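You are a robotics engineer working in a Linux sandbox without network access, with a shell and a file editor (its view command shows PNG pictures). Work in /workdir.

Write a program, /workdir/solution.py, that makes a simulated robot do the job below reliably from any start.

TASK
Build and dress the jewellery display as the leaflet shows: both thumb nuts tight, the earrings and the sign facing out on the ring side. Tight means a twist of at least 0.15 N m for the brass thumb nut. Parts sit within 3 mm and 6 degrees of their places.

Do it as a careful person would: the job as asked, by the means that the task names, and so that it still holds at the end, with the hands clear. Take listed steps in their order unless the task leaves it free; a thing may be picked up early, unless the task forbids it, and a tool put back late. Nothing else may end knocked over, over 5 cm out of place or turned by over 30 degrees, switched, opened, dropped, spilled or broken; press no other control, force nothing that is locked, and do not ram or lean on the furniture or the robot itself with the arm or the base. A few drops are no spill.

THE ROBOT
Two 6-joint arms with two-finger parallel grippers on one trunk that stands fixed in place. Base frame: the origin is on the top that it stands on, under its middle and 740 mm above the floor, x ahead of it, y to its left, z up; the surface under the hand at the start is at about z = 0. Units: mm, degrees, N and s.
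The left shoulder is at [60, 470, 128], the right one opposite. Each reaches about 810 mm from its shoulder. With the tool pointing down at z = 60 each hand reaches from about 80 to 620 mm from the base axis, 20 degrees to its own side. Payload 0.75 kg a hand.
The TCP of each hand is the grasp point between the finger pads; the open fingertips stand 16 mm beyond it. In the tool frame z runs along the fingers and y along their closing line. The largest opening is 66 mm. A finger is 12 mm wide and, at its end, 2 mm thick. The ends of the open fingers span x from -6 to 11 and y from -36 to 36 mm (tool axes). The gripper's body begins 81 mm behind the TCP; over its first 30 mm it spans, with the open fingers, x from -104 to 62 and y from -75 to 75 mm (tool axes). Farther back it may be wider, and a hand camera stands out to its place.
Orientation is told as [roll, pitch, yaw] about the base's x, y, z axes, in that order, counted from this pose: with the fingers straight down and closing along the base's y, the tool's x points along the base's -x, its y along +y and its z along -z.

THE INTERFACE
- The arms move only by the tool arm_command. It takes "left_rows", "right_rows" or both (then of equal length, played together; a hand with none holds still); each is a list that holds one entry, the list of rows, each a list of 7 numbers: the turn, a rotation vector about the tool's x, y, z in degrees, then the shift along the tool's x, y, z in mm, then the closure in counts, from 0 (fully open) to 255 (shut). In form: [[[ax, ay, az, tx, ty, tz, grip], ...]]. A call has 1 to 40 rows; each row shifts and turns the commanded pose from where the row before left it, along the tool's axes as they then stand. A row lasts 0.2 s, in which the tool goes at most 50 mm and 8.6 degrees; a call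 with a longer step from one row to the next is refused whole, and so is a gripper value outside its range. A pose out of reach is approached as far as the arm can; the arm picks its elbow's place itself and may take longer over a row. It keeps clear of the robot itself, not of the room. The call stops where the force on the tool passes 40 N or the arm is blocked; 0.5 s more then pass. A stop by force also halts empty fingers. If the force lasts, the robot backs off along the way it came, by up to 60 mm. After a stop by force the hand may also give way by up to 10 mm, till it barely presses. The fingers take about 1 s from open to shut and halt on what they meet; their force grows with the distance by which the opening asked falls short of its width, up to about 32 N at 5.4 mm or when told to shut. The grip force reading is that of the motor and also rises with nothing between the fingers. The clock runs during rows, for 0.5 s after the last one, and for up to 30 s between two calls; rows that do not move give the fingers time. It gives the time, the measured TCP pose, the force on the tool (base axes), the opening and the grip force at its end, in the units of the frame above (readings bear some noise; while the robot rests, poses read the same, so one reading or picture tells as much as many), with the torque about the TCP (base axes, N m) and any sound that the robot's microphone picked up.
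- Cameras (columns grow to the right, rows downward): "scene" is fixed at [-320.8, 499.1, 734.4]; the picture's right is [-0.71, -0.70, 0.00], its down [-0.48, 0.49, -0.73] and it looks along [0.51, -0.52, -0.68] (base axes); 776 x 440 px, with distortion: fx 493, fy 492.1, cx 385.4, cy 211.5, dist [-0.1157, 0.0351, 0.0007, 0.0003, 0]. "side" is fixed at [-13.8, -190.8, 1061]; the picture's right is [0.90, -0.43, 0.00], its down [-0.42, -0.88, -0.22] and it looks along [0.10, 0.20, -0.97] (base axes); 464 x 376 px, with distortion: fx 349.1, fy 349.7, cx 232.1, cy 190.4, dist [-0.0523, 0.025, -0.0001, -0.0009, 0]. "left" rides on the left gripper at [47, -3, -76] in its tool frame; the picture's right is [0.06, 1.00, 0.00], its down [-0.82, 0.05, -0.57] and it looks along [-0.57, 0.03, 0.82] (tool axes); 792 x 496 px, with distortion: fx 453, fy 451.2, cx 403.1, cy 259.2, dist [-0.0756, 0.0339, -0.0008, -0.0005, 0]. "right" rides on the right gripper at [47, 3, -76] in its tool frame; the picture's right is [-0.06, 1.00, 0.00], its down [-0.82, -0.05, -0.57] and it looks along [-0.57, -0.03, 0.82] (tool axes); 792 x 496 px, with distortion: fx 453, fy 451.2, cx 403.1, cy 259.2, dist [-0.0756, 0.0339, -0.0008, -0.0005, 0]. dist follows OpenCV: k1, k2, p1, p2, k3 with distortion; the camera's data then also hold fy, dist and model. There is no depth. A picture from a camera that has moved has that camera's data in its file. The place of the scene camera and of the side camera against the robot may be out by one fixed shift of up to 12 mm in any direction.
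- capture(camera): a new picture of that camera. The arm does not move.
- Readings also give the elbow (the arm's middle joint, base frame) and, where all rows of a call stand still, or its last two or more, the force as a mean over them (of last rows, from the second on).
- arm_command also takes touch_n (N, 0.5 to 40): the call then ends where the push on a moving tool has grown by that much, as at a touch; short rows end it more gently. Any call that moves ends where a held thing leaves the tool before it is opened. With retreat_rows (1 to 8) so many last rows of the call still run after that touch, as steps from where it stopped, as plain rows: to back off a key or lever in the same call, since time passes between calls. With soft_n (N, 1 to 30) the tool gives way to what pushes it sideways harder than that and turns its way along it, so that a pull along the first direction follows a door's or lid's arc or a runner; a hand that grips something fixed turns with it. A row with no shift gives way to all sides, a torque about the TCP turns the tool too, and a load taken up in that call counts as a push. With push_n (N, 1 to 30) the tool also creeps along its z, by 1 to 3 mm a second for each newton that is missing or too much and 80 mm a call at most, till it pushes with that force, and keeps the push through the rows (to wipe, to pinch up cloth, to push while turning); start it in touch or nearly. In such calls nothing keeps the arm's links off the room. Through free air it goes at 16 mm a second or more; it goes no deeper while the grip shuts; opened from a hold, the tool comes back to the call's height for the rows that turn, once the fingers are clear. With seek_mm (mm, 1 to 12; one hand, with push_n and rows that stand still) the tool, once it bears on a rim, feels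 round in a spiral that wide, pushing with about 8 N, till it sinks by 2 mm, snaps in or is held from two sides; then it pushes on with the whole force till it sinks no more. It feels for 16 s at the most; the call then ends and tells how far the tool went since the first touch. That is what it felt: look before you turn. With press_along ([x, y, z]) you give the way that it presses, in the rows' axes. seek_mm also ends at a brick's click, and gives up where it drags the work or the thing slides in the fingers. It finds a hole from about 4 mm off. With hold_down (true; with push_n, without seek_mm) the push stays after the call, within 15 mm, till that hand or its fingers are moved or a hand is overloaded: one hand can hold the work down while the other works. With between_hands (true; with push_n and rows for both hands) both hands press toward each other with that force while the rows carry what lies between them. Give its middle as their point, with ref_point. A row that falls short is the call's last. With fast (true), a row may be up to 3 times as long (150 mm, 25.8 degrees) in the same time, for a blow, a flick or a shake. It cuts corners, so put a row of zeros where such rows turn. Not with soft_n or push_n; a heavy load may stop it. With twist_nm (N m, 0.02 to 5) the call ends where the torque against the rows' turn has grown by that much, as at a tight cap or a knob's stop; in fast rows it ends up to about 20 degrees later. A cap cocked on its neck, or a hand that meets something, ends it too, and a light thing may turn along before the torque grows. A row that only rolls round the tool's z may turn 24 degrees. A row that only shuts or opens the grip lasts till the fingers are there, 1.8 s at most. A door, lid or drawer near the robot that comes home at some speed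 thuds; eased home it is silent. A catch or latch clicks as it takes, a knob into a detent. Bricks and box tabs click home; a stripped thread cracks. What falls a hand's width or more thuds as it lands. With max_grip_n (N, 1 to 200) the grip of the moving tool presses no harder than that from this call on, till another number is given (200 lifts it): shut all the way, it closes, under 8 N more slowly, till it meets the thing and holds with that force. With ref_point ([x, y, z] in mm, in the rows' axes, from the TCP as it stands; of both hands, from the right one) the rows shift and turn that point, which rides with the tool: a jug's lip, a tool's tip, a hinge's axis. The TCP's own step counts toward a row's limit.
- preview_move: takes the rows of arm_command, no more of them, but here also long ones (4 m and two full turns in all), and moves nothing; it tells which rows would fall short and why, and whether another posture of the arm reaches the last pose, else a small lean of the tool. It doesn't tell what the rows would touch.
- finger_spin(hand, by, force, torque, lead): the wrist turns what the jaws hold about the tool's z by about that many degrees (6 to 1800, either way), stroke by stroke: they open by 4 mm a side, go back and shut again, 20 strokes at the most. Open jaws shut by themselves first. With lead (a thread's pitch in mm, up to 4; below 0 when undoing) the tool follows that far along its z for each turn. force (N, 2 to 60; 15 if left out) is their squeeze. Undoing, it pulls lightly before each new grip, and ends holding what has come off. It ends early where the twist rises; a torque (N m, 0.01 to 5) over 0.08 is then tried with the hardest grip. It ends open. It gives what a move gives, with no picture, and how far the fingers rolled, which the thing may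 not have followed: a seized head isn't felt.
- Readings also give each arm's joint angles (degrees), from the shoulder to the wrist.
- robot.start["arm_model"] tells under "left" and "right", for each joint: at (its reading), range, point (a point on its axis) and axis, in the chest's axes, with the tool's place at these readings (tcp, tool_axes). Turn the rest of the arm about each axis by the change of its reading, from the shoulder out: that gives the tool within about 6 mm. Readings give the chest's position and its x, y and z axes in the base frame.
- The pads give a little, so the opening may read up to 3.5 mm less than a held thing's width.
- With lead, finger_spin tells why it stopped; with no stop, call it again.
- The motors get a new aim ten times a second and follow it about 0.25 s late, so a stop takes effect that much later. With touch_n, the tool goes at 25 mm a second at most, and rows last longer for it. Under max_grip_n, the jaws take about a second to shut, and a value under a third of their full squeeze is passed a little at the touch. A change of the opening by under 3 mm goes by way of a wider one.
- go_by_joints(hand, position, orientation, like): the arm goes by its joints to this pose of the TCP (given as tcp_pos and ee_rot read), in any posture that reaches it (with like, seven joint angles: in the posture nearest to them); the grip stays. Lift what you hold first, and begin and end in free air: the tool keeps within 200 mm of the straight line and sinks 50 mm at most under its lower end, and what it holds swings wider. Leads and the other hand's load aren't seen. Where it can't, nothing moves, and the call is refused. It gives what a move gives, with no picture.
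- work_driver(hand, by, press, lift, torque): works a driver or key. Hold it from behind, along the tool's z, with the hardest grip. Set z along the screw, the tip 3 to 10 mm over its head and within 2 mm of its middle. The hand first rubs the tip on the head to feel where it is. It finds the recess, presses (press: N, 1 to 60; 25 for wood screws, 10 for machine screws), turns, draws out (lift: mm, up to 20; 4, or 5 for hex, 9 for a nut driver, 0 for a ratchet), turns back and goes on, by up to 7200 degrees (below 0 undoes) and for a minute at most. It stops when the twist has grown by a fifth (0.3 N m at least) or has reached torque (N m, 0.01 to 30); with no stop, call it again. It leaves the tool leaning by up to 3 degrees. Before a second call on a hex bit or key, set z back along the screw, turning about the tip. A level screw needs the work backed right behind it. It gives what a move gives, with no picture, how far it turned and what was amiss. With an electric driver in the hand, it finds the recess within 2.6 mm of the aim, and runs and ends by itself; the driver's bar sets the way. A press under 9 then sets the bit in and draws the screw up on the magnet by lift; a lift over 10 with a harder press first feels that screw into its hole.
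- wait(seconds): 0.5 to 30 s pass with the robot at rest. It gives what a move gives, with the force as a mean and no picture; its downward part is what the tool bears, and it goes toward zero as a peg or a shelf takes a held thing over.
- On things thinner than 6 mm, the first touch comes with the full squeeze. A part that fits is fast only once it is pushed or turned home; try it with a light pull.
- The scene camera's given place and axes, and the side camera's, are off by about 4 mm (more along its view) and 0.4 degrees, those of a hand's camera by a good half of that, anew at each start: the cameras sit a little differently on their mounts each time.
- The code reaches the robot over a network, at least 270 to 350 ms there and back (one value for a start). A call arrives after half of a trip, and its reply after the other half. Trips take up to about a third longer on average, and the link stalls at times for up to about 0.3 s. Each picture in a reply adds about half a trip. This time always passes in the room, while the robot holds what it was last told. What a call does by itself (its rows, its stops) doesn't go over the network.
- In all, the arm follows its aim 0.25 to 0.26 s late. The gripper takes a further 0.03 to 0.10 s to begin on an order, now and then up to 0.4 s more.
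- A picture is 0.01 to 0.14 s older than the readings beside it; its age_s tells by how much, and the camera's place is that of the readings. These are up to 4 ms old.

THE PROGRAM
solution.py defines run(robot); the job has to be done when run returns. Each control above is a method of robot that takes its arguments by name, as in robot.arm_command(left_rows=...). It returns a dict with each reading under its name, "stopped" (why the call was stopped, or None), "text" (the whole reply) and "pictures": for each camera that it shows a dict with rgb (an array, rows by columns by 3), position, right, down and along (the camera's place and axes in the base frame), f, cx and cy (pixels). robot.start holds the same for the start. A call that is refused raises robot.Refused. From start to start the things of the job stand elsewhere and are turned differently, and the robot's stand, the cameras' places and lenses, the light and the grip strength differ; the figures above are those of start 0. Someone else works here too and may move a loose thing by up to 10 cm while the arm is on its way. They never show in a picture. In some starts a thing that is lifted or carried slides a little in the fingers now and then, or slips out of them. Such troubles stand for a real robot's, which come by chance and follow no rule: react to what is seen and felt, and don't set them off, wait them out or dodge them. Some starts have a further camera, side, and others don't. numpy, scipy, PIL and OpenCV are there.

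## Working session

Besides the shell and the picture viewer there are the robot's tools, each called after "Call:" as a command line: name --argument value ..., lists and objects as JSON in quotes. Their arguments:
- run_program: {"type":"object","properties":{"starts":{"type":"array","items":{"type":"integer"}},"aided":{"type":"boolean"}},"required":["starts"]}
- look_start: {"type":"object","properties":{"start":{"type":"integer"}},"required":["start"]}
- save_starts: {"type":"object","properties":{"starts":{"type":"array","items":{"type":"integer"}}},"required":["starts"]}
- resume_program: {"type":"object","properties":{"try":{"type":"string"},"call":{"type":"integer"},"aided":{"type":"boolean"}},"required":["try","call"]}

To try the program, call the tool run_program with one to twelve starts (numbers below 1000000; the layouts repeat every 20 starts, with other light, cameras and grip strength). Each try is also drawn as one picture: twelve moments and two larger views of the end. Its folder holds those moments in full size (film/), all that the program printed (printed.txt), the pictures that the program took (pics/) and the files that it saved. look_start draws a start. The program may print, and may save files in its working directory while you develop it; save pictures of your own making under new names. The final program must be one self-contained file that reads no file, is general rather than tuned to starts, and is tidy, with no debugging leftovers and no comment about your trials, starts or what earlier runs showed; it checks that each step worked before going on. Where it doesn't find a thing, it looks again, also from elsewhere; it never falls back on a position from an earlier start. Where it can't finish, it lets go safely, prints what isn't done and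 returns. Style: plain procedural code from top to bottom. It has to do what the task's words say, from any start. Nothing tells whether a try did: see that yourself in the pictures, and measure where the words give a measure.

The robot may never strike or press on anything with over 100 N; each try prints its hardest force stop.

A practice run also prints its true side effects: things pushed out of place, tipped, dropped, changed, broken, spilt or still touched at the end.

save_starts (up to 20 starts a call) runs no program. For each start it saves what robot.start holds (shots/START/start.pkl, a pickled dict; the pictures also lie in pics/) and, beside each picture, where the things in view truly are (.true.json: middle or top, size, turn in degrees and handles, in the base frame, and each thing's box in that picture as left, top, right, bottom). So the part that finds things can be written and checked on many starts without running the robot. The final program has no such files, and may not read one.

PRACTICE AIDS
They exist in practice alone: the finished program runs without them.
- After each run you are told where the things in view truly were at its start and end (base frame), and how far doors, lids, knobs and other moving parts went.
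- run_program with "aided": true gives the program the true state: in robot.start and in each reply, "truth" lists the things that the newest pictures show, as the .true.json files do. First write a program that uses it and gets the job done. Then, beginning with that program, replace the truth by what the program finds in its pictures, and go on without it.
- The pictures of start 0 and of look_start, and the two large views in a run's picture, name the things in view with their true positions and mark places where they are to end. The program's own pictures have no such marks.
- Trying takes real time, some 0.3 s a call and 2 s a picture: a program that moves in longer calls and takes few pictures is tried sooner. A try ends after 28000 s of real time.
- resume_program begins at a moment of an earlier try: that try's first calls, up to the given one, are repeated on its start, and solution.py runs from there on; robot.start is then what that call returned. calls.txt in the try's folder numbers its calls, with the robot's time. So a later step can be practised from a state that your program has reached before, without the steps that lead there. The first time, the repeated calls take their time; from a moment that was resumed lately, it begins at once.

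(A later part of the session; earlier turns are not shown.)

```bash
cd /workdir && sed -n 1040,1420p solution.py
```

```text
JUST_SET = [1, 1, 3, 2, 2, 2]

LOOSE_KINDS = ["rack", "shelf", "post", "post", "cone", "cone", "cone", "nut", "nut"] + RINGS
LEANS = shift(z=5) @ turn(X, np.array([0.0, -5.5, 5.5])) @ shift(z=-5)          # of a card in its slot
LYING = {"cone": shift(-20, 0, 15.2) @ turn(Y, 102), "post": shift(-50, 0, 10) @ turn(Y, 90)}
ENOUGH_CREDIT = 0.21


def resting_poses(thing):
    """The ways in which a thing may rest on the table. One that was found before may have toppled since."""
    angles = {"shelf": range(0, 180, 6), "rack": range(0, 180, 10), "post": range(0, 90, 30)}.get(thing.kind, [0])
    if thing.kind in LYING and thing.pose is not None:
        return np.concatenate([turn(Z, angles), turn(Z, range(0, 360, 15)) @ LYING[thing.kind]])
    return turn(Z, angles)


def search_step(thing):
    return 10 if thing.shape.radius > 80 else 4 if thing.shape.radius > 25 else 3


def square_to_pads(hand):
    """A held part lies flat between the pads: it can only have slid along them or swung about the pinch."""
    part, grip = hand.held, hand.taken.grip
    slide = to_twist(inv(PINCH) @ hand.pinch.pose @ part.pose @ grip @ PINCH) * [1, 0, 1, 0, 1, 0]
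    hand.pinch.pose, part.pose = PINCH, from_twist(slide) @ inv(grip @ PINCH)


def freedom(thing):
    """The node that a fit may move to match the thing, and how far. A seated thing is first put in its place."""
    for hand in JOB.hands:
        if thing is hand.held:
            square_to_pads(hand)
            return hand.pinch, FLAT_IN_HAND if thing.kind in CARDS else IN_HAND
    if thing.on is None:
        return thing, (np.reshape(ON_TABLE, (2, 3)) @ thing.pose[:3, :3] ** 2).ravel()
    thing.pose = np.eye(4)
    return thing, IN_SLOT if thing.kind in JOB.slots else IN_SEAT


def match(things, pictures, hands=(), loose=None):
    """Fit the things to the pictures, along with the hands on which these ride."""
    free = [(node, JUST_SET if node is loose else spread) for node, spread in map(freedom, things)]
    for thing, (node, _) in zip(things, free):
        if thing.kind in CARDS and node is thing and thing.on:
            sweep(thing, pictures, LEANS, 0, 1)
    fit(things, pictures, free + [(hand, OF_HAND) for hand in hands], (24, 12, 6, 3) if hands else (14, 7, 3))


def others_than(thing):
    return [other for other in JOB.things if not rides_on(other, thing)]


def lookalikes(thing):
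    """Poses that are hard to tell from each other: the shelf slid lengthways, a lying post end for end."""
    if thing.kind == "shelf":
        return list(thing.pose @ shift(np.arange(-42, 43, 3)))
    if thing.kind == "post" and toppled(thing):
        return [thing.pose, thing.pose @ shift(z=POST_BODY) @ turn(X, 180)]
    return []


def home_in(thing, pictures):
    step = search_step(thing)
    sweep(thing, pictures, spun(thing.pose, [-3, -1, 1, 3]), 6 * step, step / 3, others_than(thing))
    match([thing], pictures)
    if lookalikes(thing):
        sweep(thing, pictures, lookalikes(thing), 1, 1)
        match([thing], pictures)


def credit(thing, pictures):
    """How well the two best pictures show the thing's edges and colours where it is thought to be, from 0 to 1."""
    scores, hollow = [0.0], []
    ground = list(COLOURS).index("walnut" if footing(thing)[0, 2] > BASE_TOP else "table")
    for picture in pictures:
        if edge_candidates(thing, picture, 3).share > 0.4:
            seen = make_thing(thing.name, thing.kind, world(thing))
            fit([seen], [picture], [(seen, OF_HAND)], (6, 3))
            scores.append(support(seen, [picture])[0] * contrast_scores(seen, [picture], np.zeros((1, 3)), 1.6)[0])
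            middle = to_pixels(picture, carry(seen.pose, [[seen.shape.middle]]))[0]
            hollow.append(sample(colour_map(picture, ground), middle)[0, 0] > 128)
    if not hollow or (np.mean(hollow) > 0.4) != (thing.kind in RINGS):
        return 0.0
    return np.mean(sorted(scores)[-2:])


def search(thing, pictures, spots):
    """Put the thing at its likeliest place among the spots, away from the other things; tell if it is there."""
    poses, step, votes = resting_poses(thing), search_step(thing), np.zeros(len(spots))
    for picture in pictures:
        pixels, seen = to_pixels(picture, spots[None])
        nearby = cv2.dilate(colour_map(picture, thing.shape.colour[0]), np.ones((51, 51), np.uint8))
        votes += (seen * sample(blind_map(picture), pixels) * ((sample(nearby, pixels) > 128) - 0.4))[0]
    tiles = np.unique(np.round(spots[votes > 0, :2] / (14 * step)), axis=0) * 14 * step
    guesses = [make_thing(thing.name, thing.kind, None) for _ in tiles]
    for guess, tile in zip(guesses, tiles):
        guess.score = sweep(guess, pictures, shift(*tile, spots[0, 2] - 10) @ poses, 7 * step, step, JOB.things)
    for guess in sorted(guesses, key=lambda one: -one.score)[:8]:
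        home_in(guess, pictures)
        room = min(gaps_to(other, footing(guess))[0] for other in JOB.things)
        if room > 5 and credit(guess, pictures) > ENOUGH_CREDIT:
            thing.pose, thing.on = guess.pose, None
            return True
    return False


def first_pictures():
    pictures = [make_picture(data, table_tint(data["rgb"]), camera_pose(data))
                for data in JOB.robot.start["pictures"].values()]
    for picture in pictures:
        picture.screens = JOB.hands[0].body + JOB.hands[1].body
    return pictures


def find_leaflet(pictures):
    """Search the far half of the table for the leaflet's stand, which the arms must keep clear of."""
    sweep(JOB.leaflet, pictures, [shift(530, 0)], 180, 8)
    fit([JOB.leaflet], pictures, [(JOB.leaflet, [10, 10, 0.1, 0.1, 0.1, 2])], (24, 10, 3))


def fill_rack(rack, pictures):
    """Tell which way the rack faces, and which card stands in which of its slots."""
    def filled(way, order):
        return [make_thing(kind, kind, LEANS[int(kind in CARDS)], make_seat(rack, way @ shift(*slot, 8), 10))
                for kind, slot in zip(("sign",) + order, RACK_SLOTS)]

    fillings = [filled(turn(Z, angle), order) for angle in (0, 180) for order in permutations(CARDS)]
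    scores = [sum(contrast_scores(card, pictures, np.zeros((1, 3)), 1.6)[0] for card in cards) for cards in fillings]
    sign, *cards = fillings[np.argmax(scores)]
    JOB.things += [sign, *cards]
    JOB.slots = {"sign": [sign.on], **{card.kind: [card.on for card in cards] for card in cards}}


def recheck(pictures):
    """Follow the things on the table to where the pictures show them; the parts that they don't show are missing."""
    for thing in [one for one in JOB.things if one.on is None and one.kind in ("base", "rack", *HOLDS)]:
        if thing.shape.radius > 80:             # shifted lengthways, a long thing would still half match its old place
            sweep(thing, pictures, spun(thing.pose, range(-42, 43, 6)), 110, 10, others_than(thing))
            home_in(thing, pictures)
        match([thing], pictures)
        if thing.kind in HOLDS and credit(thing, pictures) < ENOUGH_CREDIT:
            lose(thing)


def take_stock():
    """Survey the table till all things are found, where they were or elsewhere. A lost part may lie on the base."""
    pictures = survey()
    find_leaflet(pictures)
    recheck(pictures)
    base_spots = carry(JOB.base.pose, list(product(range(-125, 126, 25), range(-50, 51, 25), [BASE_TOP + 10])))
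    for attempt in range(3):
        pictures += survey() if attempt else []
        for thing in list(JOB.missing):
            if search(thing, pictures, TABLE_SPOTS) or thing.pose is not None and search(thing, pictures, base_spots):
                JOB.missing.remove(thing)
                JOB.things.append(thing)
                if thing.kind == "rack":
                    fill_rack(thing, pictures)
        if not JOB.missing:
            return
    raise Trouble("not found: " + ", ".join(thing.kind for thing in JOB.missing))


# ---------------------------------------------------------------------------
# Choosing grips
# ---------------------------------------------------------------------------

def make_hold(width, height, symmetry, half=0):
    """A part's width between the fingers, the height of the pinch, the turn that leaves it alike, its half length."""
    return Record(width=width, height=height, turns=turn(Z, np.arange(0.0, 360, symmetry)),
                  sides=(0, 180) if symmetry == 360 else (0,), ends=[[-half, 0, 0], [half, 0, 0]])


HOLDS = {
    "cone": make_hold(16, 22, 15), "sign": make_hold(3, 33, 360, 35), "post": make_hold(20, 55, 90, 10),
    "shelf": make_hold(36, 6.5, 180, 112), "nut": make_hold(25, 7.5, 15),
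    **{stone: make_hold(24.6, 5, 15) for stone in RINGS}, **{stone: make_hold(1.6, 55, 360, 23) for stone in CARDS},
}
PADS = [PINCH[:3, 3]]


def grip_on(kind, side=0, tilt=0):
    """A tool pose, in a part's frame, by which the part can be held."""
    return shift(z=HOLDS[kind].height) @ turn(Z, side) @ turn(Y, tilt) @ DOWN @ inv(PINCH)


def standoff(part):
    """How far the tool backs off till the fingers are clear of the part."""
    return part.shape.corners[:, 2].max() - HOLDS[part.kind].height + 35 + 25 * (part.kind in RINGS)


def carriers(node):
    return [thing for thing in JOB.things if rides_on(node.on, thing)]


def toppled(part):
    return lean(world(part)) > 45


def place_of(part):
    return part.on or make_seat(None, part.pose, 0)


def best_way(hand, grip, part, seat):
    """How awkward it is to take or leave a part at a seat with this grip, with the best turn and opening for it."""
    hold, way = HOLDS[part.kind], Record(hand=hand, grip=grip, seat=seat, cost=np.inf)
    poses = world(seat) @ hold.turns @ grip
    joints = arm_joints(hand, np.array([poses, shift(z=seat.depth + 8) @ poses,
                                        within_reach(hand, poses @ shift(z=-standoff(part)))]))
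    margin = joint_margin(hand, joints).min(0)
    able = np.flatnonzero((margin > 2) & (np.ptp(joints, axis=0).max(1) < 50))
    for spare in (24, 10) if len(able) else ():
        opening, posture = hold.width + spare, joints[0, able]
        room = clearance(hand, posture, opening, skip=[part, *carriers(seat)], floor=-20).clip(0.1, 30)
        gaps = clearance(hand, joints[:, able].reshape(-1, 6), opening, skip=[part]).reshape(3, -1).min(0)
        costs = 40 / margin[able] + 60 / room + 120 / spare + (posture[:, 3] / 50) ** 2
        costs[(gaps <= 0) | (room < 1.5)] = np.inf
        if costs.min() < way.cost:
            way.cost, way.turn, way.opening = costs.min(), hold.turns[able[costs.argmin()]], opening
    way.cost += ((180 - lean(grip)) / 20) ** 2
    return way


def ways_at(part, seat):
    tilts = range(30, 103, 6) if toppled(part) else range(-48, 49, 6)
    return [best_way(hand, grip_on(part.kind, side, tilt), part, seat)
            for hand, side, tilt in product(JOB.hands, HOLDS[part.kind].sides, tilts)]


def easiest_way(part):
    way = min(ways_at(part, part.on), key=lambda one: one.cost)
    if way.cost == np.inf:
        raise Trouble("no hand reaches the %s" % part.kind)
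    return way


def cost_of(moves):
    return sum(way.cost for move in moves for way in move)


def best_move(takings, leavings):
    return min(zip(takings, leavings), key=lambda move: cost_of([move]))


def stations(part):
    """Free seats where a part can be left for a new grip: slots for cards, else open spots of the table."""
    if part.kind in JOB.slots:
        free = [slot for slot in JOB.slots[part.kind] if all(
            thing is part or norm((world(thing) - world(slot))[:3, 3]) > 4 for thing in JOB.things)]
        return [make_seat(slot.on, slot.pose @ turn(Z, angle), slot.depth) for slot in free for angle in (0, 180)]
    ends = np.linspace(*part.shape.corners[[0, -1]] * [0, 0, 1] if toppled(part) else HOLDS[part.kind].ends, 7)
    stance = turn(Z, 180) @ LYING[part.kind] if toppled(part) else turn(Z, heading(JOB.base.pose))
    poses = shift(*TABLE_SPOTS[:, :2].T) @ stance
    room = np.min([gaps_to(thing, carry(poses, ends)).min(1) for thing in JOB.things if thing is not part], 0)
    costs = norm(TABLE_SPOTS[:, :2] - [220, 0], axis=1) - 4 * room.clip(max=70)
    return [make_seat(None, poses[k], 0) for k in np.argsort(costs) if room[k] > 40][:24:3]


def plan_moves(part, seat):
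    """The easiest moves, each a way to take the part and a way to leave it, that bring it to the seat."""
    takings, leavings = ways_at(part, place_of(part)), ways_at(part, seat)
    plans = [[best_move(takings, leavings)]]
    if cost_of(plans[0]) > 70:
        for station in stations(part):
            between = ways_at(part, station)
            plans.append([best_move(takings, between), best_move(between, leavings)])
    return min(plans, key=cost_of)


# ---------------------------------------------------------------------------
# Picking parts up and setting them in
# ---------------------------------------------------------------------------

SLIDES = np.array([shift(x, 0, z) @ turn(Y, angle)          # of a part between the pads
                   for x, z, angle in product(range(-12, 13, 4), range(-8, 21, 4), range(-30, 31, 6))])


def shown(thing, pictures):
    return max(support(thing, [picture])[0] for picture in pictures) > 0.3


def measure(hands, things, loose=None):
    """Fit the things to new pictures from these hands; give those, and the map from the room to the first hand."""
    pictures = [look(hand) for hand in hands]
    told = hands[0].pose
    match(things, pictures, hands, loose)
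    part, pinch = hands[0].held, hands[0].pinch
    if part is things[0] and not shown(part, pictures):     # it may have slid in the fingers
        unslid = pinch.pose, part.pose
        sweep(part, pictures, SLIDES @ part.pose, 0, 1)
        match(things, pictures, hands)
        if not shown(part, pictures):
            pinch.pose, part.pose = unslid
    return [keep(picture) for picture in pictures], told @ inv(hands[0].pose)


def confirm(things, pictures):
    for thing in things:
        if not shown(thing, pictures):
            raise Trouble("the %s isn't where it was expected" % thing.kind)


def sight_grip(hand, part, grip):
    """Look at a part, or for an edge-on card at its slot; give the tool pose at which this hand has that grip on it."""
    things = carriers(part) if part.kind in CARDS and part.on else [part, *carriers(part)]
    pictures, to_hand = measure([hand], things)
    confirm(things[:1], pictures)
    note_pose(hand, hand.reading)
    return to_hand @ world(place_of(part)) @ grip


def reach_for(part, way):
    """Bring the open fingers round the part; give the tool pose that was aimed at."""
    hand, grip = way.hand, way.turn @ way.grip
    stand_back(other_hand(hand))
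    hand.closure = 0
    travel_to(hand, world(way.seat) @ grip @ shift(z=-standoff(part)))
    goal = sight_grip(hand, part, grip)
    hand.closure = closure_for(way.opening)
    settle(hand, within_reach(hand, goal @ shift(z=22 - standoff(part))), PADS, 2)
    glide(hand, goal, 40)
    for attempt in range(3):
        goal = sight_grip(hand, part, grip)
        if attempt == 2 or np.abs(carry(hand.pose - goal, PADS)).max() < (3 if hand.force[2] > BEARING else 1.3):
            return goal
        settle(hand, goal, PADS, 1.0)


def draw_away(part, way):
    set_fingers(way.hand, closure_for(way.opening))
    glide(way.hand, within_reach(way.hand, way.hand.pose @ shift(z=-standoff(part))), 50)
    set_fingers(way.hand, 0)


def pick_up(part, way):
    hand, goal = way.hand, reach_for(part, way)
    if hand.force[2] > BEARING:
        relax(hand, 0)
    set_fingers(hand, 255)
    if not -3.5 < hand.width - HOLDS[part.kind].width < 2:
        set_fingers(hand, closure_for(way.opening))
        raise Trouble("the fingers didn't close on the %s as they should" % part.kind)
    hand.held, hand.taken = part, way
    part.on, part.pose = hand.pinch, inv(world(hand.pinch)) @ goal @ inv(way.grip)
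    square_to_pads(hand)
    glide(hand, shift(z=way.seat.depth + 8) @ hand.pose, 20)
    glide(hand, within_reach(hand, shift(z=20) @ hand.pose), 50)


def bring_watcher(holder, part, postures):
    """Bring the free hand to where its camera sees the most of the part and of the base; give the hands that look."""
    hand = other_hand(holder)
    near = 130 + 0.9 * part.shape.radius
    options = viewpoints(hand, [world(part)[:3, 3]], (near, near + 130), (35, 75), 12000, postures)[:80]
    scores = []
    for joints in options:
        picture = imagined_picture(hand, joints)
        picture.screens += JOB.things + holder.body
        own, rest = (edges_in_view(thing, picture) for thing in (part, JOB.base))
        scores.append((own.length @ own.seen) * own.seen.mean() * (0.2 + rest.seen.mean()))
    hand.closure = 0
    for joints in options[np.argsort(-np.array(scores) / (1 + 0.03 * effort(hand, options)))[:4]]:
        route = plan_route(hand, joints, 3)
        if route:
            follow(hand, route)
            return [holder, hand]
    return [holder]


def watch_with_both(part):
    for hand in sorted(JOB.hands, key=lambda one: one.pose[2, 3]):
        bring_watcher(other_hand(hand), part, [other_hand(hand).joints])


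def landmarks(seat):
    """The things by which a seat is sighted: those that carry it, and the posts and shelf that stand with it."""
    beneath = carriers(seat)
    return [thing for thing in JOB.things if thing in beneath
            or thing.kind in ("post", "shelf") and JOB.base in beneath and rides_on(thing, JOB.base)]
```

```bash
cd /workdir && sed -n 1420,1794p solution.py
```

```text
def tool_over(way, height, stance=np.eye(4)):
    """The tool pose that holds the part at that height over its seat."""
    return shift(z=height) @ world(way.seat) @ stance @ way.turn @ inv(way.hand.pinch.pose @ way.hand.held.pose)


def corner_first(part, way):
    """The stances in which a card dips one corner into its slot, slides to that end and straightens up.

    It is the corner away from the hand, toward which pressing drives the card, if the arm reaches that far.
    """
    for corner, _, _ in sorted(HOLDS[part.kind].ends, key=lambda end: -way.grip[:3, 2] @ end):
        stances = [shift(corner + slide * np.sign(corner)) @ turn(Y, np.degrees(rise / corner)) @ shift(-corner)
                   for slide, rise in ((-3, 3.2), (-3, 3.2), (3, 3.2), (2, 2))]
        if joint_margin(way.hand, arm_joints(way.hand, tool_over(way, way.seat.depth + 8, stances[0]))) > 2:
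            break
    return stances


def line_up(part, way, hands, stance):
    """Hold the part just over its seat, as the cameras see the two; give its ends and the map to the hand."""
    hand, things = way.hand, [part, *landmarks(way.seat)]
    for attempt in range(5):
        pictures, to_hand = measure(hands, things)
        confirm([part] + [thing for thing in things if thing.on is None], pictures)
        ends = carry(hand.pinch.pose @ part.pose, HOLDS[part.kind].ends)
        goal = to_hand @ tool_over(way, way.seat.depth, stance)
        miss = landing_miss(hand, goal, ends)
        if attempt == 4 or attempt > 0 and miss < 1.2:
            return ends, to_hand
        settle(hand, goal, ends, 0.8, 7)


def press_home(part, way, hands):
    """Lower the part into its seat and press it, wiggling it if it catches; if it stays out, lift it and try again."""
    hand, seat = way.hand, way.seat
    stances = corner_first(part, way) if part.kind in JOB.slots else [np.eye(4)]
    for _ in range(5):
        ends, to_hand = line_up(part, way, hands, stances[0])
        lower(hand, to_hand @ tool_over(way, seat.depth - 4, stances[0]), ends)
        for sunk, stance in zip((5.5, 6.5, 10), stances[1:]):
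            glide(hand, to_hand @ tool_over(way, seat.depth - sunk, stance), 8)
        glide(hand, to_hand @ tool_over(way, max(seat.depth - 9, -6)), 15)
        if height_over(seat, part, to_hand) > max(seat.depth - 4, 1.2):
            glide(hand, to_hand @ tool_over(way, seat.depth - 8), 1.2, 4)
        if height_over(seat, part, to_hand) < seat.depth - 3:
            glide(hand, to_hand @ tool_over(way, -6), 15)
        relax(hand)
        _, to_hand = measure(hands, [part, *landmarks(seat)])
        if height_over(seat, part, np.eye(4)) < np.clip(seat.depth / 2, 2.5, 6):
            return
        note_pose(hand, hand.reading)
        glide(hand, shift(z=seat.depth + 10 - height_over(seat, part, to_hand)) @ hand.pose, 20)
    raise Trouble("the %s doesn't go into its place" % part.kind)


def height_over(seat, part, to_hand):
    return (world(part) - to_hand @ world(seat))[2, 3]


def let_go(part, way):
    way.hand.held = None
    part.on, part.pose = (way.seat, np.eye(4)) if way.seat.on else (None, way.seat.pose)
    draw_away(part, way)


def check_seating(part, hands):
    """See that a part sits as it should. If these hands' cameras don't show it, look again from elsewhere."""
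    seat = part.on
    if not shown(part, measure(hands, [part, *landmarks(seat)], part)[0]):
        watch_with_both(part)
        if not shown(part, measure(JOB.hands, [part, *landmarks(seat)], part)[0]):
            lose(part)
            raise Trouble("the %s isn't in its place" % part.kind)
    x, y, height = part.pose[:3, 3]
    if norm([x, y, max(height, 0)]) > 4.5 or lean(part.pose) > (11 if part.kind in CARDS else 6):
        attach(part, make_seat(seat.on, seat.pose @ part.pose, seat.depth))
        raise Trouble("the %s doesn't sit right" % part.kind)


def set_in(part, way):
    hand, seat = way.hand, way.seat
    travel_to(hand, tool_over(way, seat.depth + 22))
    leaving = within_reach(hand, tool_over(way, 0) @ shift(z=[0, -standoff(part)]))
    hands = bring_watcher(hand, part, [hand.joints, *arm_joints(hand, leaving)])
    press_home(part, way, hands)
    let_go(part, way)
    if rides_on(part, JOB.base):
        check_seating(part, hands)


def put_back(hand):
    """Return a held part to where it was taken. If that can't be done by sight, let it go just over that place."""
    part, way = hand.held, hand.taken
    try:
        set_in(part, way)
    except Trouble:
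        if hand.held:
            travel_to(hand, tool_over(way, way.seat.depth + 22))
            glide(hand, tool_over(way, 1.8 * way.seat.depth), 15)
            let_go(part, way)


def move_part(part, moves):
    for taking, leaving in moves:
        pick_up(part, taking)
        set_in(part, leaving)


def stand_upright(card):
    """With loose fingers, tip a card back so that its foot slides to the slot's front wall, then raise it against that.

    From anywhere else in the slot it would sag forward under its earrings.
    """
    way = easiest_way(card)
    way.opening = 50
    goal = reach_for(card, way)
    set_fingers(way.hand, closure_for(5))
    for backward in (7.8, -2):
        glide(way.hand, shift(*backward * world(card.on)[:3, 1]) @ goal, 6)
    draw_away(card, way)


# ---------------------------------------------------------------------------
# Tightening a nut
# ---------------------------------------------------------------------------

PITCH, NUT_OPENING = 1.0, 46.0
STROKES, STROKE = 7, 305.0              # these bring a nut down to just short of the shelf
TIGHT, TWIST_AIM = 0.15, 0.195          # N m


def roll(hand, angle, step):
    """Turn the wrist alone by that angle, in steps of that size; give the torque against a clockwise turn."""
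    send(hand, np.linspace(hand.target, hand.target + [0, 0, 0, 0, 0, angle], int(abs(angle) / step) + 2)[1:])
    return -hand.torque @ hand.reading[:3, 2]


def nearest_hand(thing):
    return min(JOB.hands, key=lambda hand: norm(hand.shoulder - world(thing)[:3, 3]))


def draw_near(post):
    """If the wrist couldn't stand upright over a post, as turning its nut needs, pull the base nearer by that post."""
    hand, base = nearest_hand(post), JOB.base
    ways = (np.array([hand.shoulder, base.pose[:3, 3]]) - world(post)[:3, 3]) * [[1, 1, 0], [-1, -1, 0]]
    course = [0.7, 0.3] / norm(ways, axis=1) @ ways         # partly lengthways, so that the base turns little
    pulls = [shift(*length * course / norm(course)) for length in (38, 28, 18)]
    pulls = [pull for pull in pulls if all(gaps_to(thing, carry(pull @ base.pose, base.shape.points)).min() > 15
                                           for thing in others_than(base))]
    slant = 180 - lean(within_reach(hand, world(post) @ shift(z=NUT_START) @ grip_on("nut")))
    if slant > 5 and pulls:
        way = easiest_way(post)
        reach_for(post, way)
        set_fingers(way.hand, 255)
        glide(way.hand, pulls[0] @ way.hand.pose, 12)
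        base.pose = pulls[0] @ base.pose
        relax(way.hand)
        draw_away(post, way)
        take_stock()
        watch_with_both(post)
        check_seating(post, JOB.hands)


def nut_grip(hand, nut, off_axis):
    """The grip from above for the start of a stroke, with the nut that far from the wrist's axis."""
    grip = shift(z=3) @ grip_on("nut") @ shift(PINCH[0, 3] - off_axis)
    return turn(Z, arm_joints(hand, within_reach(hand, world(nut.on) @ grip))[5] + STROKE / 2) @ grip


def come_down_on(hand, nut):
    grip = nut_grip(hand, nut, 0)
    hand.closure = closure_for(NUT_OPENING)
    travel_to(hand, world(nut.on) @ grip @ shift(z=-standoff(nut)))
    glide(hand, within_reach(hand, sight_grip(hand, nut, grip) @ shift(z=-12)), 30)


def lift_off(hand, height):
    set_fingers(hand, closure_for(NUT_OPENING))
    glide(hand, within_reach(hand, hand.pose @ shift(z=-height)), 40)


def grip_anew(hand, nut, off_axis):
    """Open the fingers, turn the wrist back, centre the fingers on the nut and shut them."""
    if hand.width < HOLDS["nut"].width - 3:
        lift_off(hand, standoff(nut))
        come_down_on(hand, nut)
    elif hand.closure == 255:
        lift_off(hand, 12)
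        roll(hand, -STROKE / 2 - hand.target[5], 23)
    goal = within_reach(hand, sight_grip(hand, nut, nut_grip(hand, nut, off_axis)))
    glide(hand, goal, 20)
    if np.abs(carry(inv(goal) @ hand.pose, PADS) - PADS).max() > 1.8:
        settle(hand, goal, PADS, 1.3)
    set_fingers(hand, 255)
    relax(hand, 0)


def draw_tight(hand, friction):
    """Turn the nut on in small steps; give the most twist that it took, beyond that of its free run."""
    twists, most = [0, 0], 0
    while most < TWIST_AIM and len(twists) < 30 and hand.width > HOLDS["nut"].width - 3:
        twists.append(roll(hand, 3, 2) - friction)
        most = max(most, np.mean(twists[-3:]))
    return most


def tighten(nut, free_run):
    """Run the nut down its stud with strokes of the wrist, noting the twist of each in the list; then draw it tight."""
    hand = nearest_hand(nut)
    stand_back(other_hand(hand))
    come_down_on(hand, nut)
    while len(free_run) < STROKES:
        grip_anew(hand, nut, 1.5)
        free_run.append(roll(hand, STROKE, 12))
        nut.on.pose = nut.on.pose @ shift(z=-STROKE / 360 * PITCH)
    most = 0
    for _ in range(6):
        grip_anew(hand, nut, 2.8)
        most = max(most, draw_tight(hand, np.median(free_run)))
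        if most > TIGHT + 0.02:
            break
    lift_off(hand, standoff(nut))
    if most < TIGHT:
        raise Trouble("a nut doesn't come tight")


# ---------------------------------------------------------------------------
# The job
# ---------------------------------------------------------------------------

def clear_hands():
    """Put back what is held, open the fingers and draw both hands away."""
    for hand in JOB.hands:
        if hand.held:
            put_back(hand)
        elif hand.closure > closure_for(10):
            set_fingers(hand, closure_for(hand.width + 24))
    for hand in sorted(JOB.hands, key=lambda one: -one.pose[2, 3]):
        stand_back(hand)
        set_fingers(hand, 0)


def persist(step, *arguments):
    """Do a step; when it goes wrong, clear the hands, see where everything is now and do it again."""
    for attempt in range(4):
        try:
            if attempt:
                clear_hands()
                for hand in JOB.hands:
                    take_charge(hand)
                if JOB.base in JOB.things:
                    take_stock()
            return step(*arguments)
        except (Trouble, ValueError, JOB.robot.Refused) as trouble:     # a search with no result gives a ValueError
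            JOB.troubles += 1
            if attempt == 3 or JOB.troubles > 10:
                raise Trouble(str(trouble)) from trouble
            print("Trying again:", trouble)


def occupant(seat):
    return next((thing for thing in JOB.things if thing.on is seat), None)


def fill_next(wanted):
    """Fill the first empty seat that the arms can reach. A part that sits askew in it is set in anew."""
    loose = [thing for thing in JOB.things if all(thing.on is not seat for _, seat in wanted)]
    empty = [(kind, seat) for kind, seat in wanted if not occupant(seat)]
    for kind, seat in empty:
        parts = [part for part in loose if part.kind == kind]
        askew = [part for part in parts if norm((world(part) - world(seat))[:3, 3]) < 20]
        moves, part = min(((plan_moves(part, seat), part) for part in askew or parts), key=lambda p: cost_of(p[0]))
        if cost_of(moves) < np.inf:
            move_part(part, moves)
            return
    if empty:
        raise Trouble("no hand can bring the %s to its place" % empty[0][0])


def install(wanted):
    """Fill seats, each given as (kind of part, seat); give the parts set in."""
    while not all(occupant(seat) for _, seat in wanted):
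        persist(fill_next, wanted)
    return [occupant(seat) for _, seat in wanted]


def fetch_out(part, wanted):
    """Move a part to an open spot if it could hardly be reached once the wanted ones stand in their seats."""
    present = JOB.things
    JOB.things = present + [make_thing("planned", kind, world(seat)) for kind, seat in wanted]
    cost = min(way.cost for way in ways_at(part, place_of(part)))
    spots = stations(part)
    JOB.things = present
    if cost > 30 and spots:
        takings = ways_at(part, place_of(part))
        moves = min(([best_move(takings, ways_at(part, spot))] for spot in spots), key=cost_of)
        if cost_of(moves) < np.inf:
            move_part(part, moves)


def straighten(cards):
    """Stand the cards upright in their slots, and see that they stay so."""
    leaning = cards
    for _ in range(4):
        for card in leaning:
            stand_upright(card)
        watch_with_both(cards[1])
        pictures, _ = measure(JOB.hands, cards + landmarks(cards[1].on))
        confirm(cards, pictures)
        leaning = [card for card in cards if lean(card.pose) > 3.5]
        if not leaning:
            return
    raise Trouble("the %s keeps leaning" % leaning[0].kind)


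def build(undone):
    """Go through the leaflet's steps, striking each off the list when it is done."""
    for hand in JOB.hands:
        take_charge(hand)
    base = JOB.base
    find_leaflet(first_pictures())
    JOB.things.append(JOB.leaflet)
    persist(calibrate, base)
    JOB.things.append(base)
    persist(take_stock)

    cones = install([("cone", make_seat(base, shift(*at, 19), 7)) for at in HOLES])
    undone.remove("cones")
    install([(stone, make_seat(cone, shift(z=12), 42)) for stone, cone in zip(RINGS, cones)])
    undone.remove("rings")
    install([("sign", make_seat(base, shift(*SIGN_SLOT, 16), 10))])
    undone.remove("sign")

    frame = [("post", make_seat(base, shift(*at, 10), 16)) for at in SOCKETS]
    frame.append(("shelf", make_seat(base, shift(0, SOCKETS[0][1], 10 + POST_BODY), 24)))
    for nut in [thing for thing in JOB.things if thing.kind == "nut"]:
        persist(fetch_out, nut, frame)
    for post in install(frame[:2]):
        persist(draw_near, post)
    posts = install(frame[:2])              # anew, should the pull have unseated one
    undone.remove("posts")
    shelf, = install(frame[2:])
    undone.remove("shelf")
    nuts = install([("nut", make_seat(post, shift(z=NUT_START), 2)) for post in posts])
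    undone.remove("nuts")
    for nut in nuts:
        persist(tighten, nut, [])
    undone.remove("tightening the nuts")

    slots = [make_seat(shelf, shift(x, 0, 6), 10) for x in CARD_SLOTS]
    for stone in CARDS:
        JOB.slots[stone] += slots
    cards = install(list(zip(CARDS, slots)))
    undone.remove("earring cards")
    persist(straighten, cards)
    undone.remove("straightening the cards")


def run(robot):
    set_up(robot)
    undone = ["cones", "rings", "sign", "posts", "shelf", "nuts", "tightening the nuts", "earring cards",
              "straightening the cards", "clearing the hands"]
    try:
        build(undone)
    except (Trouble, robot.Refused) as trouble:
        print("Giving up:", trouble)
    for _ in range(3):
        try:
            clear_hands()
            undone.remove("clearing the hands")
            break
        except (Trouble, ValueError, robot.Refused) as trouble:
            print("While clearing the hands:", trouble)
    print("Not done: " + ", ".join(undone) if undone else "The display is built and dressed.")
```

View /workdir/runs/037_start2008/film.png

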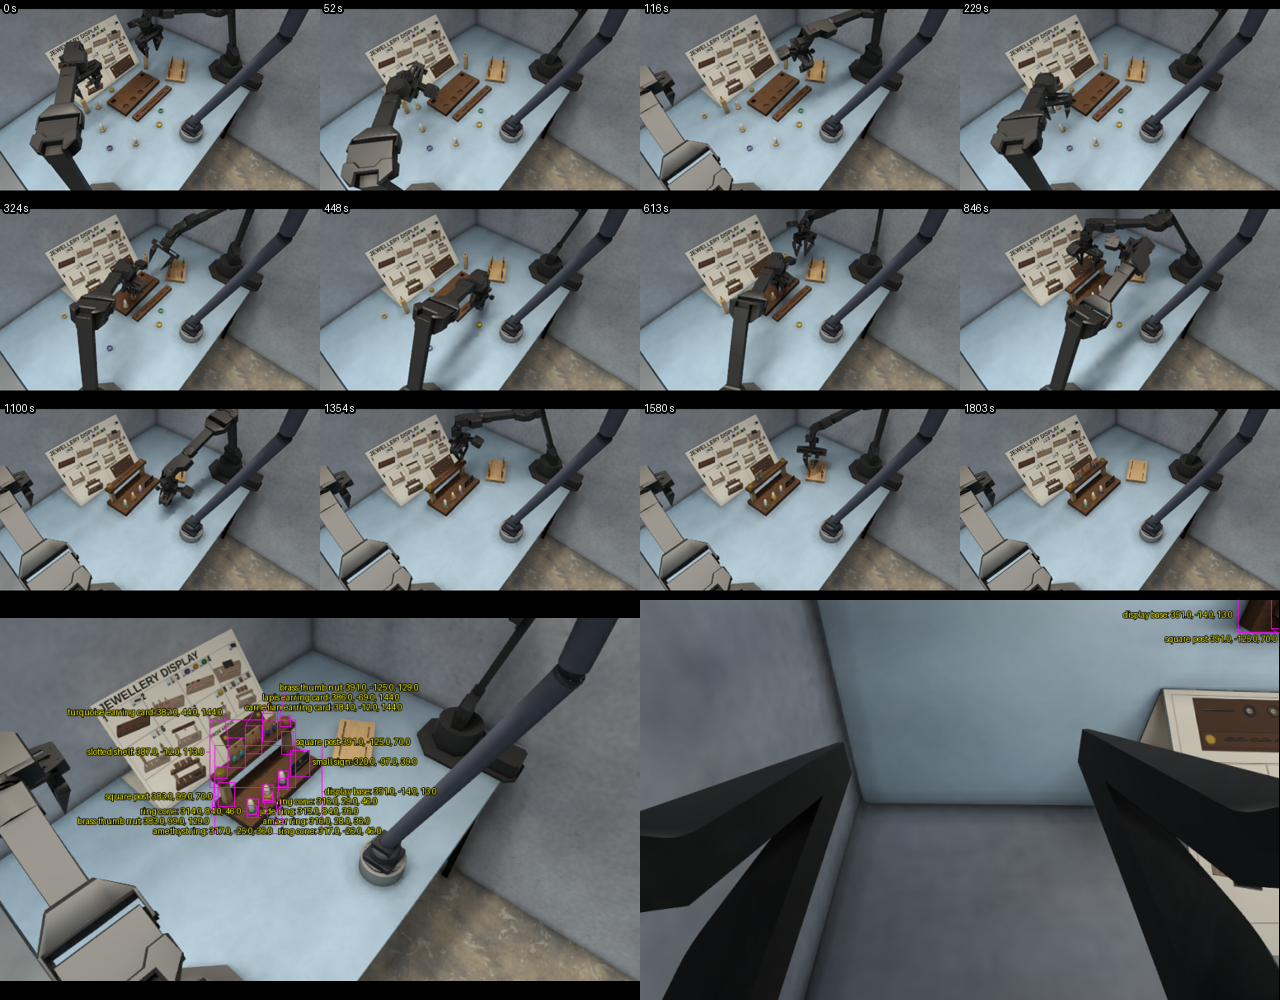

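```bash
cd /workdir && grep '!!!' dev/mc1.txt | cut -c1-400; tail -3 dev/mc1.txt | cut -c1-400; cat dev/t48.py | head -80; cat runs/037_start2008/printed.txt
```

```text
42 base [343.  56.  89.] rack [ 431. -411.  -87.]: !!! no hand can bring the sign to its place
51 base [431.  10.  82.] rack [ 370. -418. -112.]: !!! no hand can bring the sign to its place
61 base [430.  56. -86.] rack [ 421. -396.  -61.]: slant 9, !!! no hand can bring the turquoise to its place
112 base [437.  32. -84.] rack [ 327. -393.  -69.]: slant 7, !!! no hand can bring the turquoise to its place
129 base [320.  23.  98.] rack [ 375. -308.  -96.]: 
130 base [408.  36. -84.] rack [ 357. -332.  -65.]: 
131 base [356. -17. -88.] rack [ 252. -330.  -68.]: 
# offline: plan the whole build on synthetic layouts
from core import *
from multiprocessing import Pool
DEV.quiet=True
import core,re
runs={int(r.split('start')[1])%20:os.path.basename(r) for a in('024','025') for r in sorted(glob.glob('/workdir/runs/'+a+'*'))}
def layout(n):
    loadsnap(runs[n%20],1);base=JOB.base;rnd=np.random.default_rng(n);U=rnd.uniform
    for h in JOB.hands: h.stand=rnd.normal(0,[6,4,2]);h.offsets=rnd.normal(0,[1,.5,.5,3.5,3.5,3.5])
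    free=[t for t in JOB.things if t.on is None and t.kind in('base','rack',*HOLDS)]
    placed=[t for t in JOB.things if t.on is None and t not in free]
    free.sort(key=lambda t:-t.shape.radius-100*(t.kind=='rack')-200*(t.kind=='base'))
    for t in free:
        old=t.pose
        for k in range(3000):
            if t.kind=='base': t.pose=shift(U(290,440),U(-60,60))@turn(Z,(90 if n%3==0 else -90)+rnd.normal(0,8))
            elif t.kind=='rack': t.pose=shift(U(200,450),U(-405,-255))@turn(Z,heading(old)-heading(world(named('sign')))+U(-115,-55))
            else: t.pose=shift(*rnd.normal(0,15+k/10,2))@old@turn(Z,rnd.normal(0,10))
            P=carry(t.pose,t.shape.points[t.shape.points[:,2]<30])
            if min(min(gaps_to(o,P).min(),gaps_to(t,carry(o.pose,o.shape.points)).min()) for o in placed)>(15 if t.kind=='base' else 24) and 80<t.pose[0,3]<580 and abs(t.pose[1,3])<460: break
        placed.append(t)
def one(n):
    layout(n);base=JOB.base;out=[];desc='%d base %s rack %s: '%(n,np.r_[base.pose[:2,3],heading(base.pose)].round(),np.r_[world(named('sign'))[:2,3],heading(world(named('sign')))].round())
    def move_part(part,moves):
        out.append('%s %s%.0f%s'%(part.kind[:4],moves[0][0].hand.name[0],cost_of(moves),'R'*(len(moves)>1)))
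        seat=moves[-1][1].seat;part.on,part.pose=(seat,np.eye(4)) if seat.on else (None,seat.pose)
    def draw_near(post):
        h=nearest_hand(post);out.append('slant %.0f'%(180-lean(within_reach(h,world(post)@shift(z=NUT_START)@grip_on('nut')))))
    def straighten(cards):
        for c in cards: out.append('up %.0f'%easiest_way(c).cost)
    nop=lambda *a:None
    JOB.things=[t for t in JOB.things if t.kind not in('base','leaflet')]
    vars(core).update(move_part=move_part,draw_near=draw_near,straighten=straighten,take_charge=nop,find_leaflet=nop,first_pictures=nop,calibrate=nop,take_stock=nop,tighten=nop,persist=lambda f,*a:f(*a))
    class U:
        remove=nop
    try: core.build(U())
    except Trouble as e: out.append('!!! '+str(e))
    return desc+', '.join(o for o in out if '!!!' in o or (float(re.sub(r'\D','',o) or 0)>(5 if 'slant' in o else 65)))
if __name__=='__main__':
    for s in Pool(int(sys.argv[2])).imap(one,eval(sys.argv[1])): print(s,flush=True)
Trying again: no hand can bring the nut to its place
The display is built and dressed.
```

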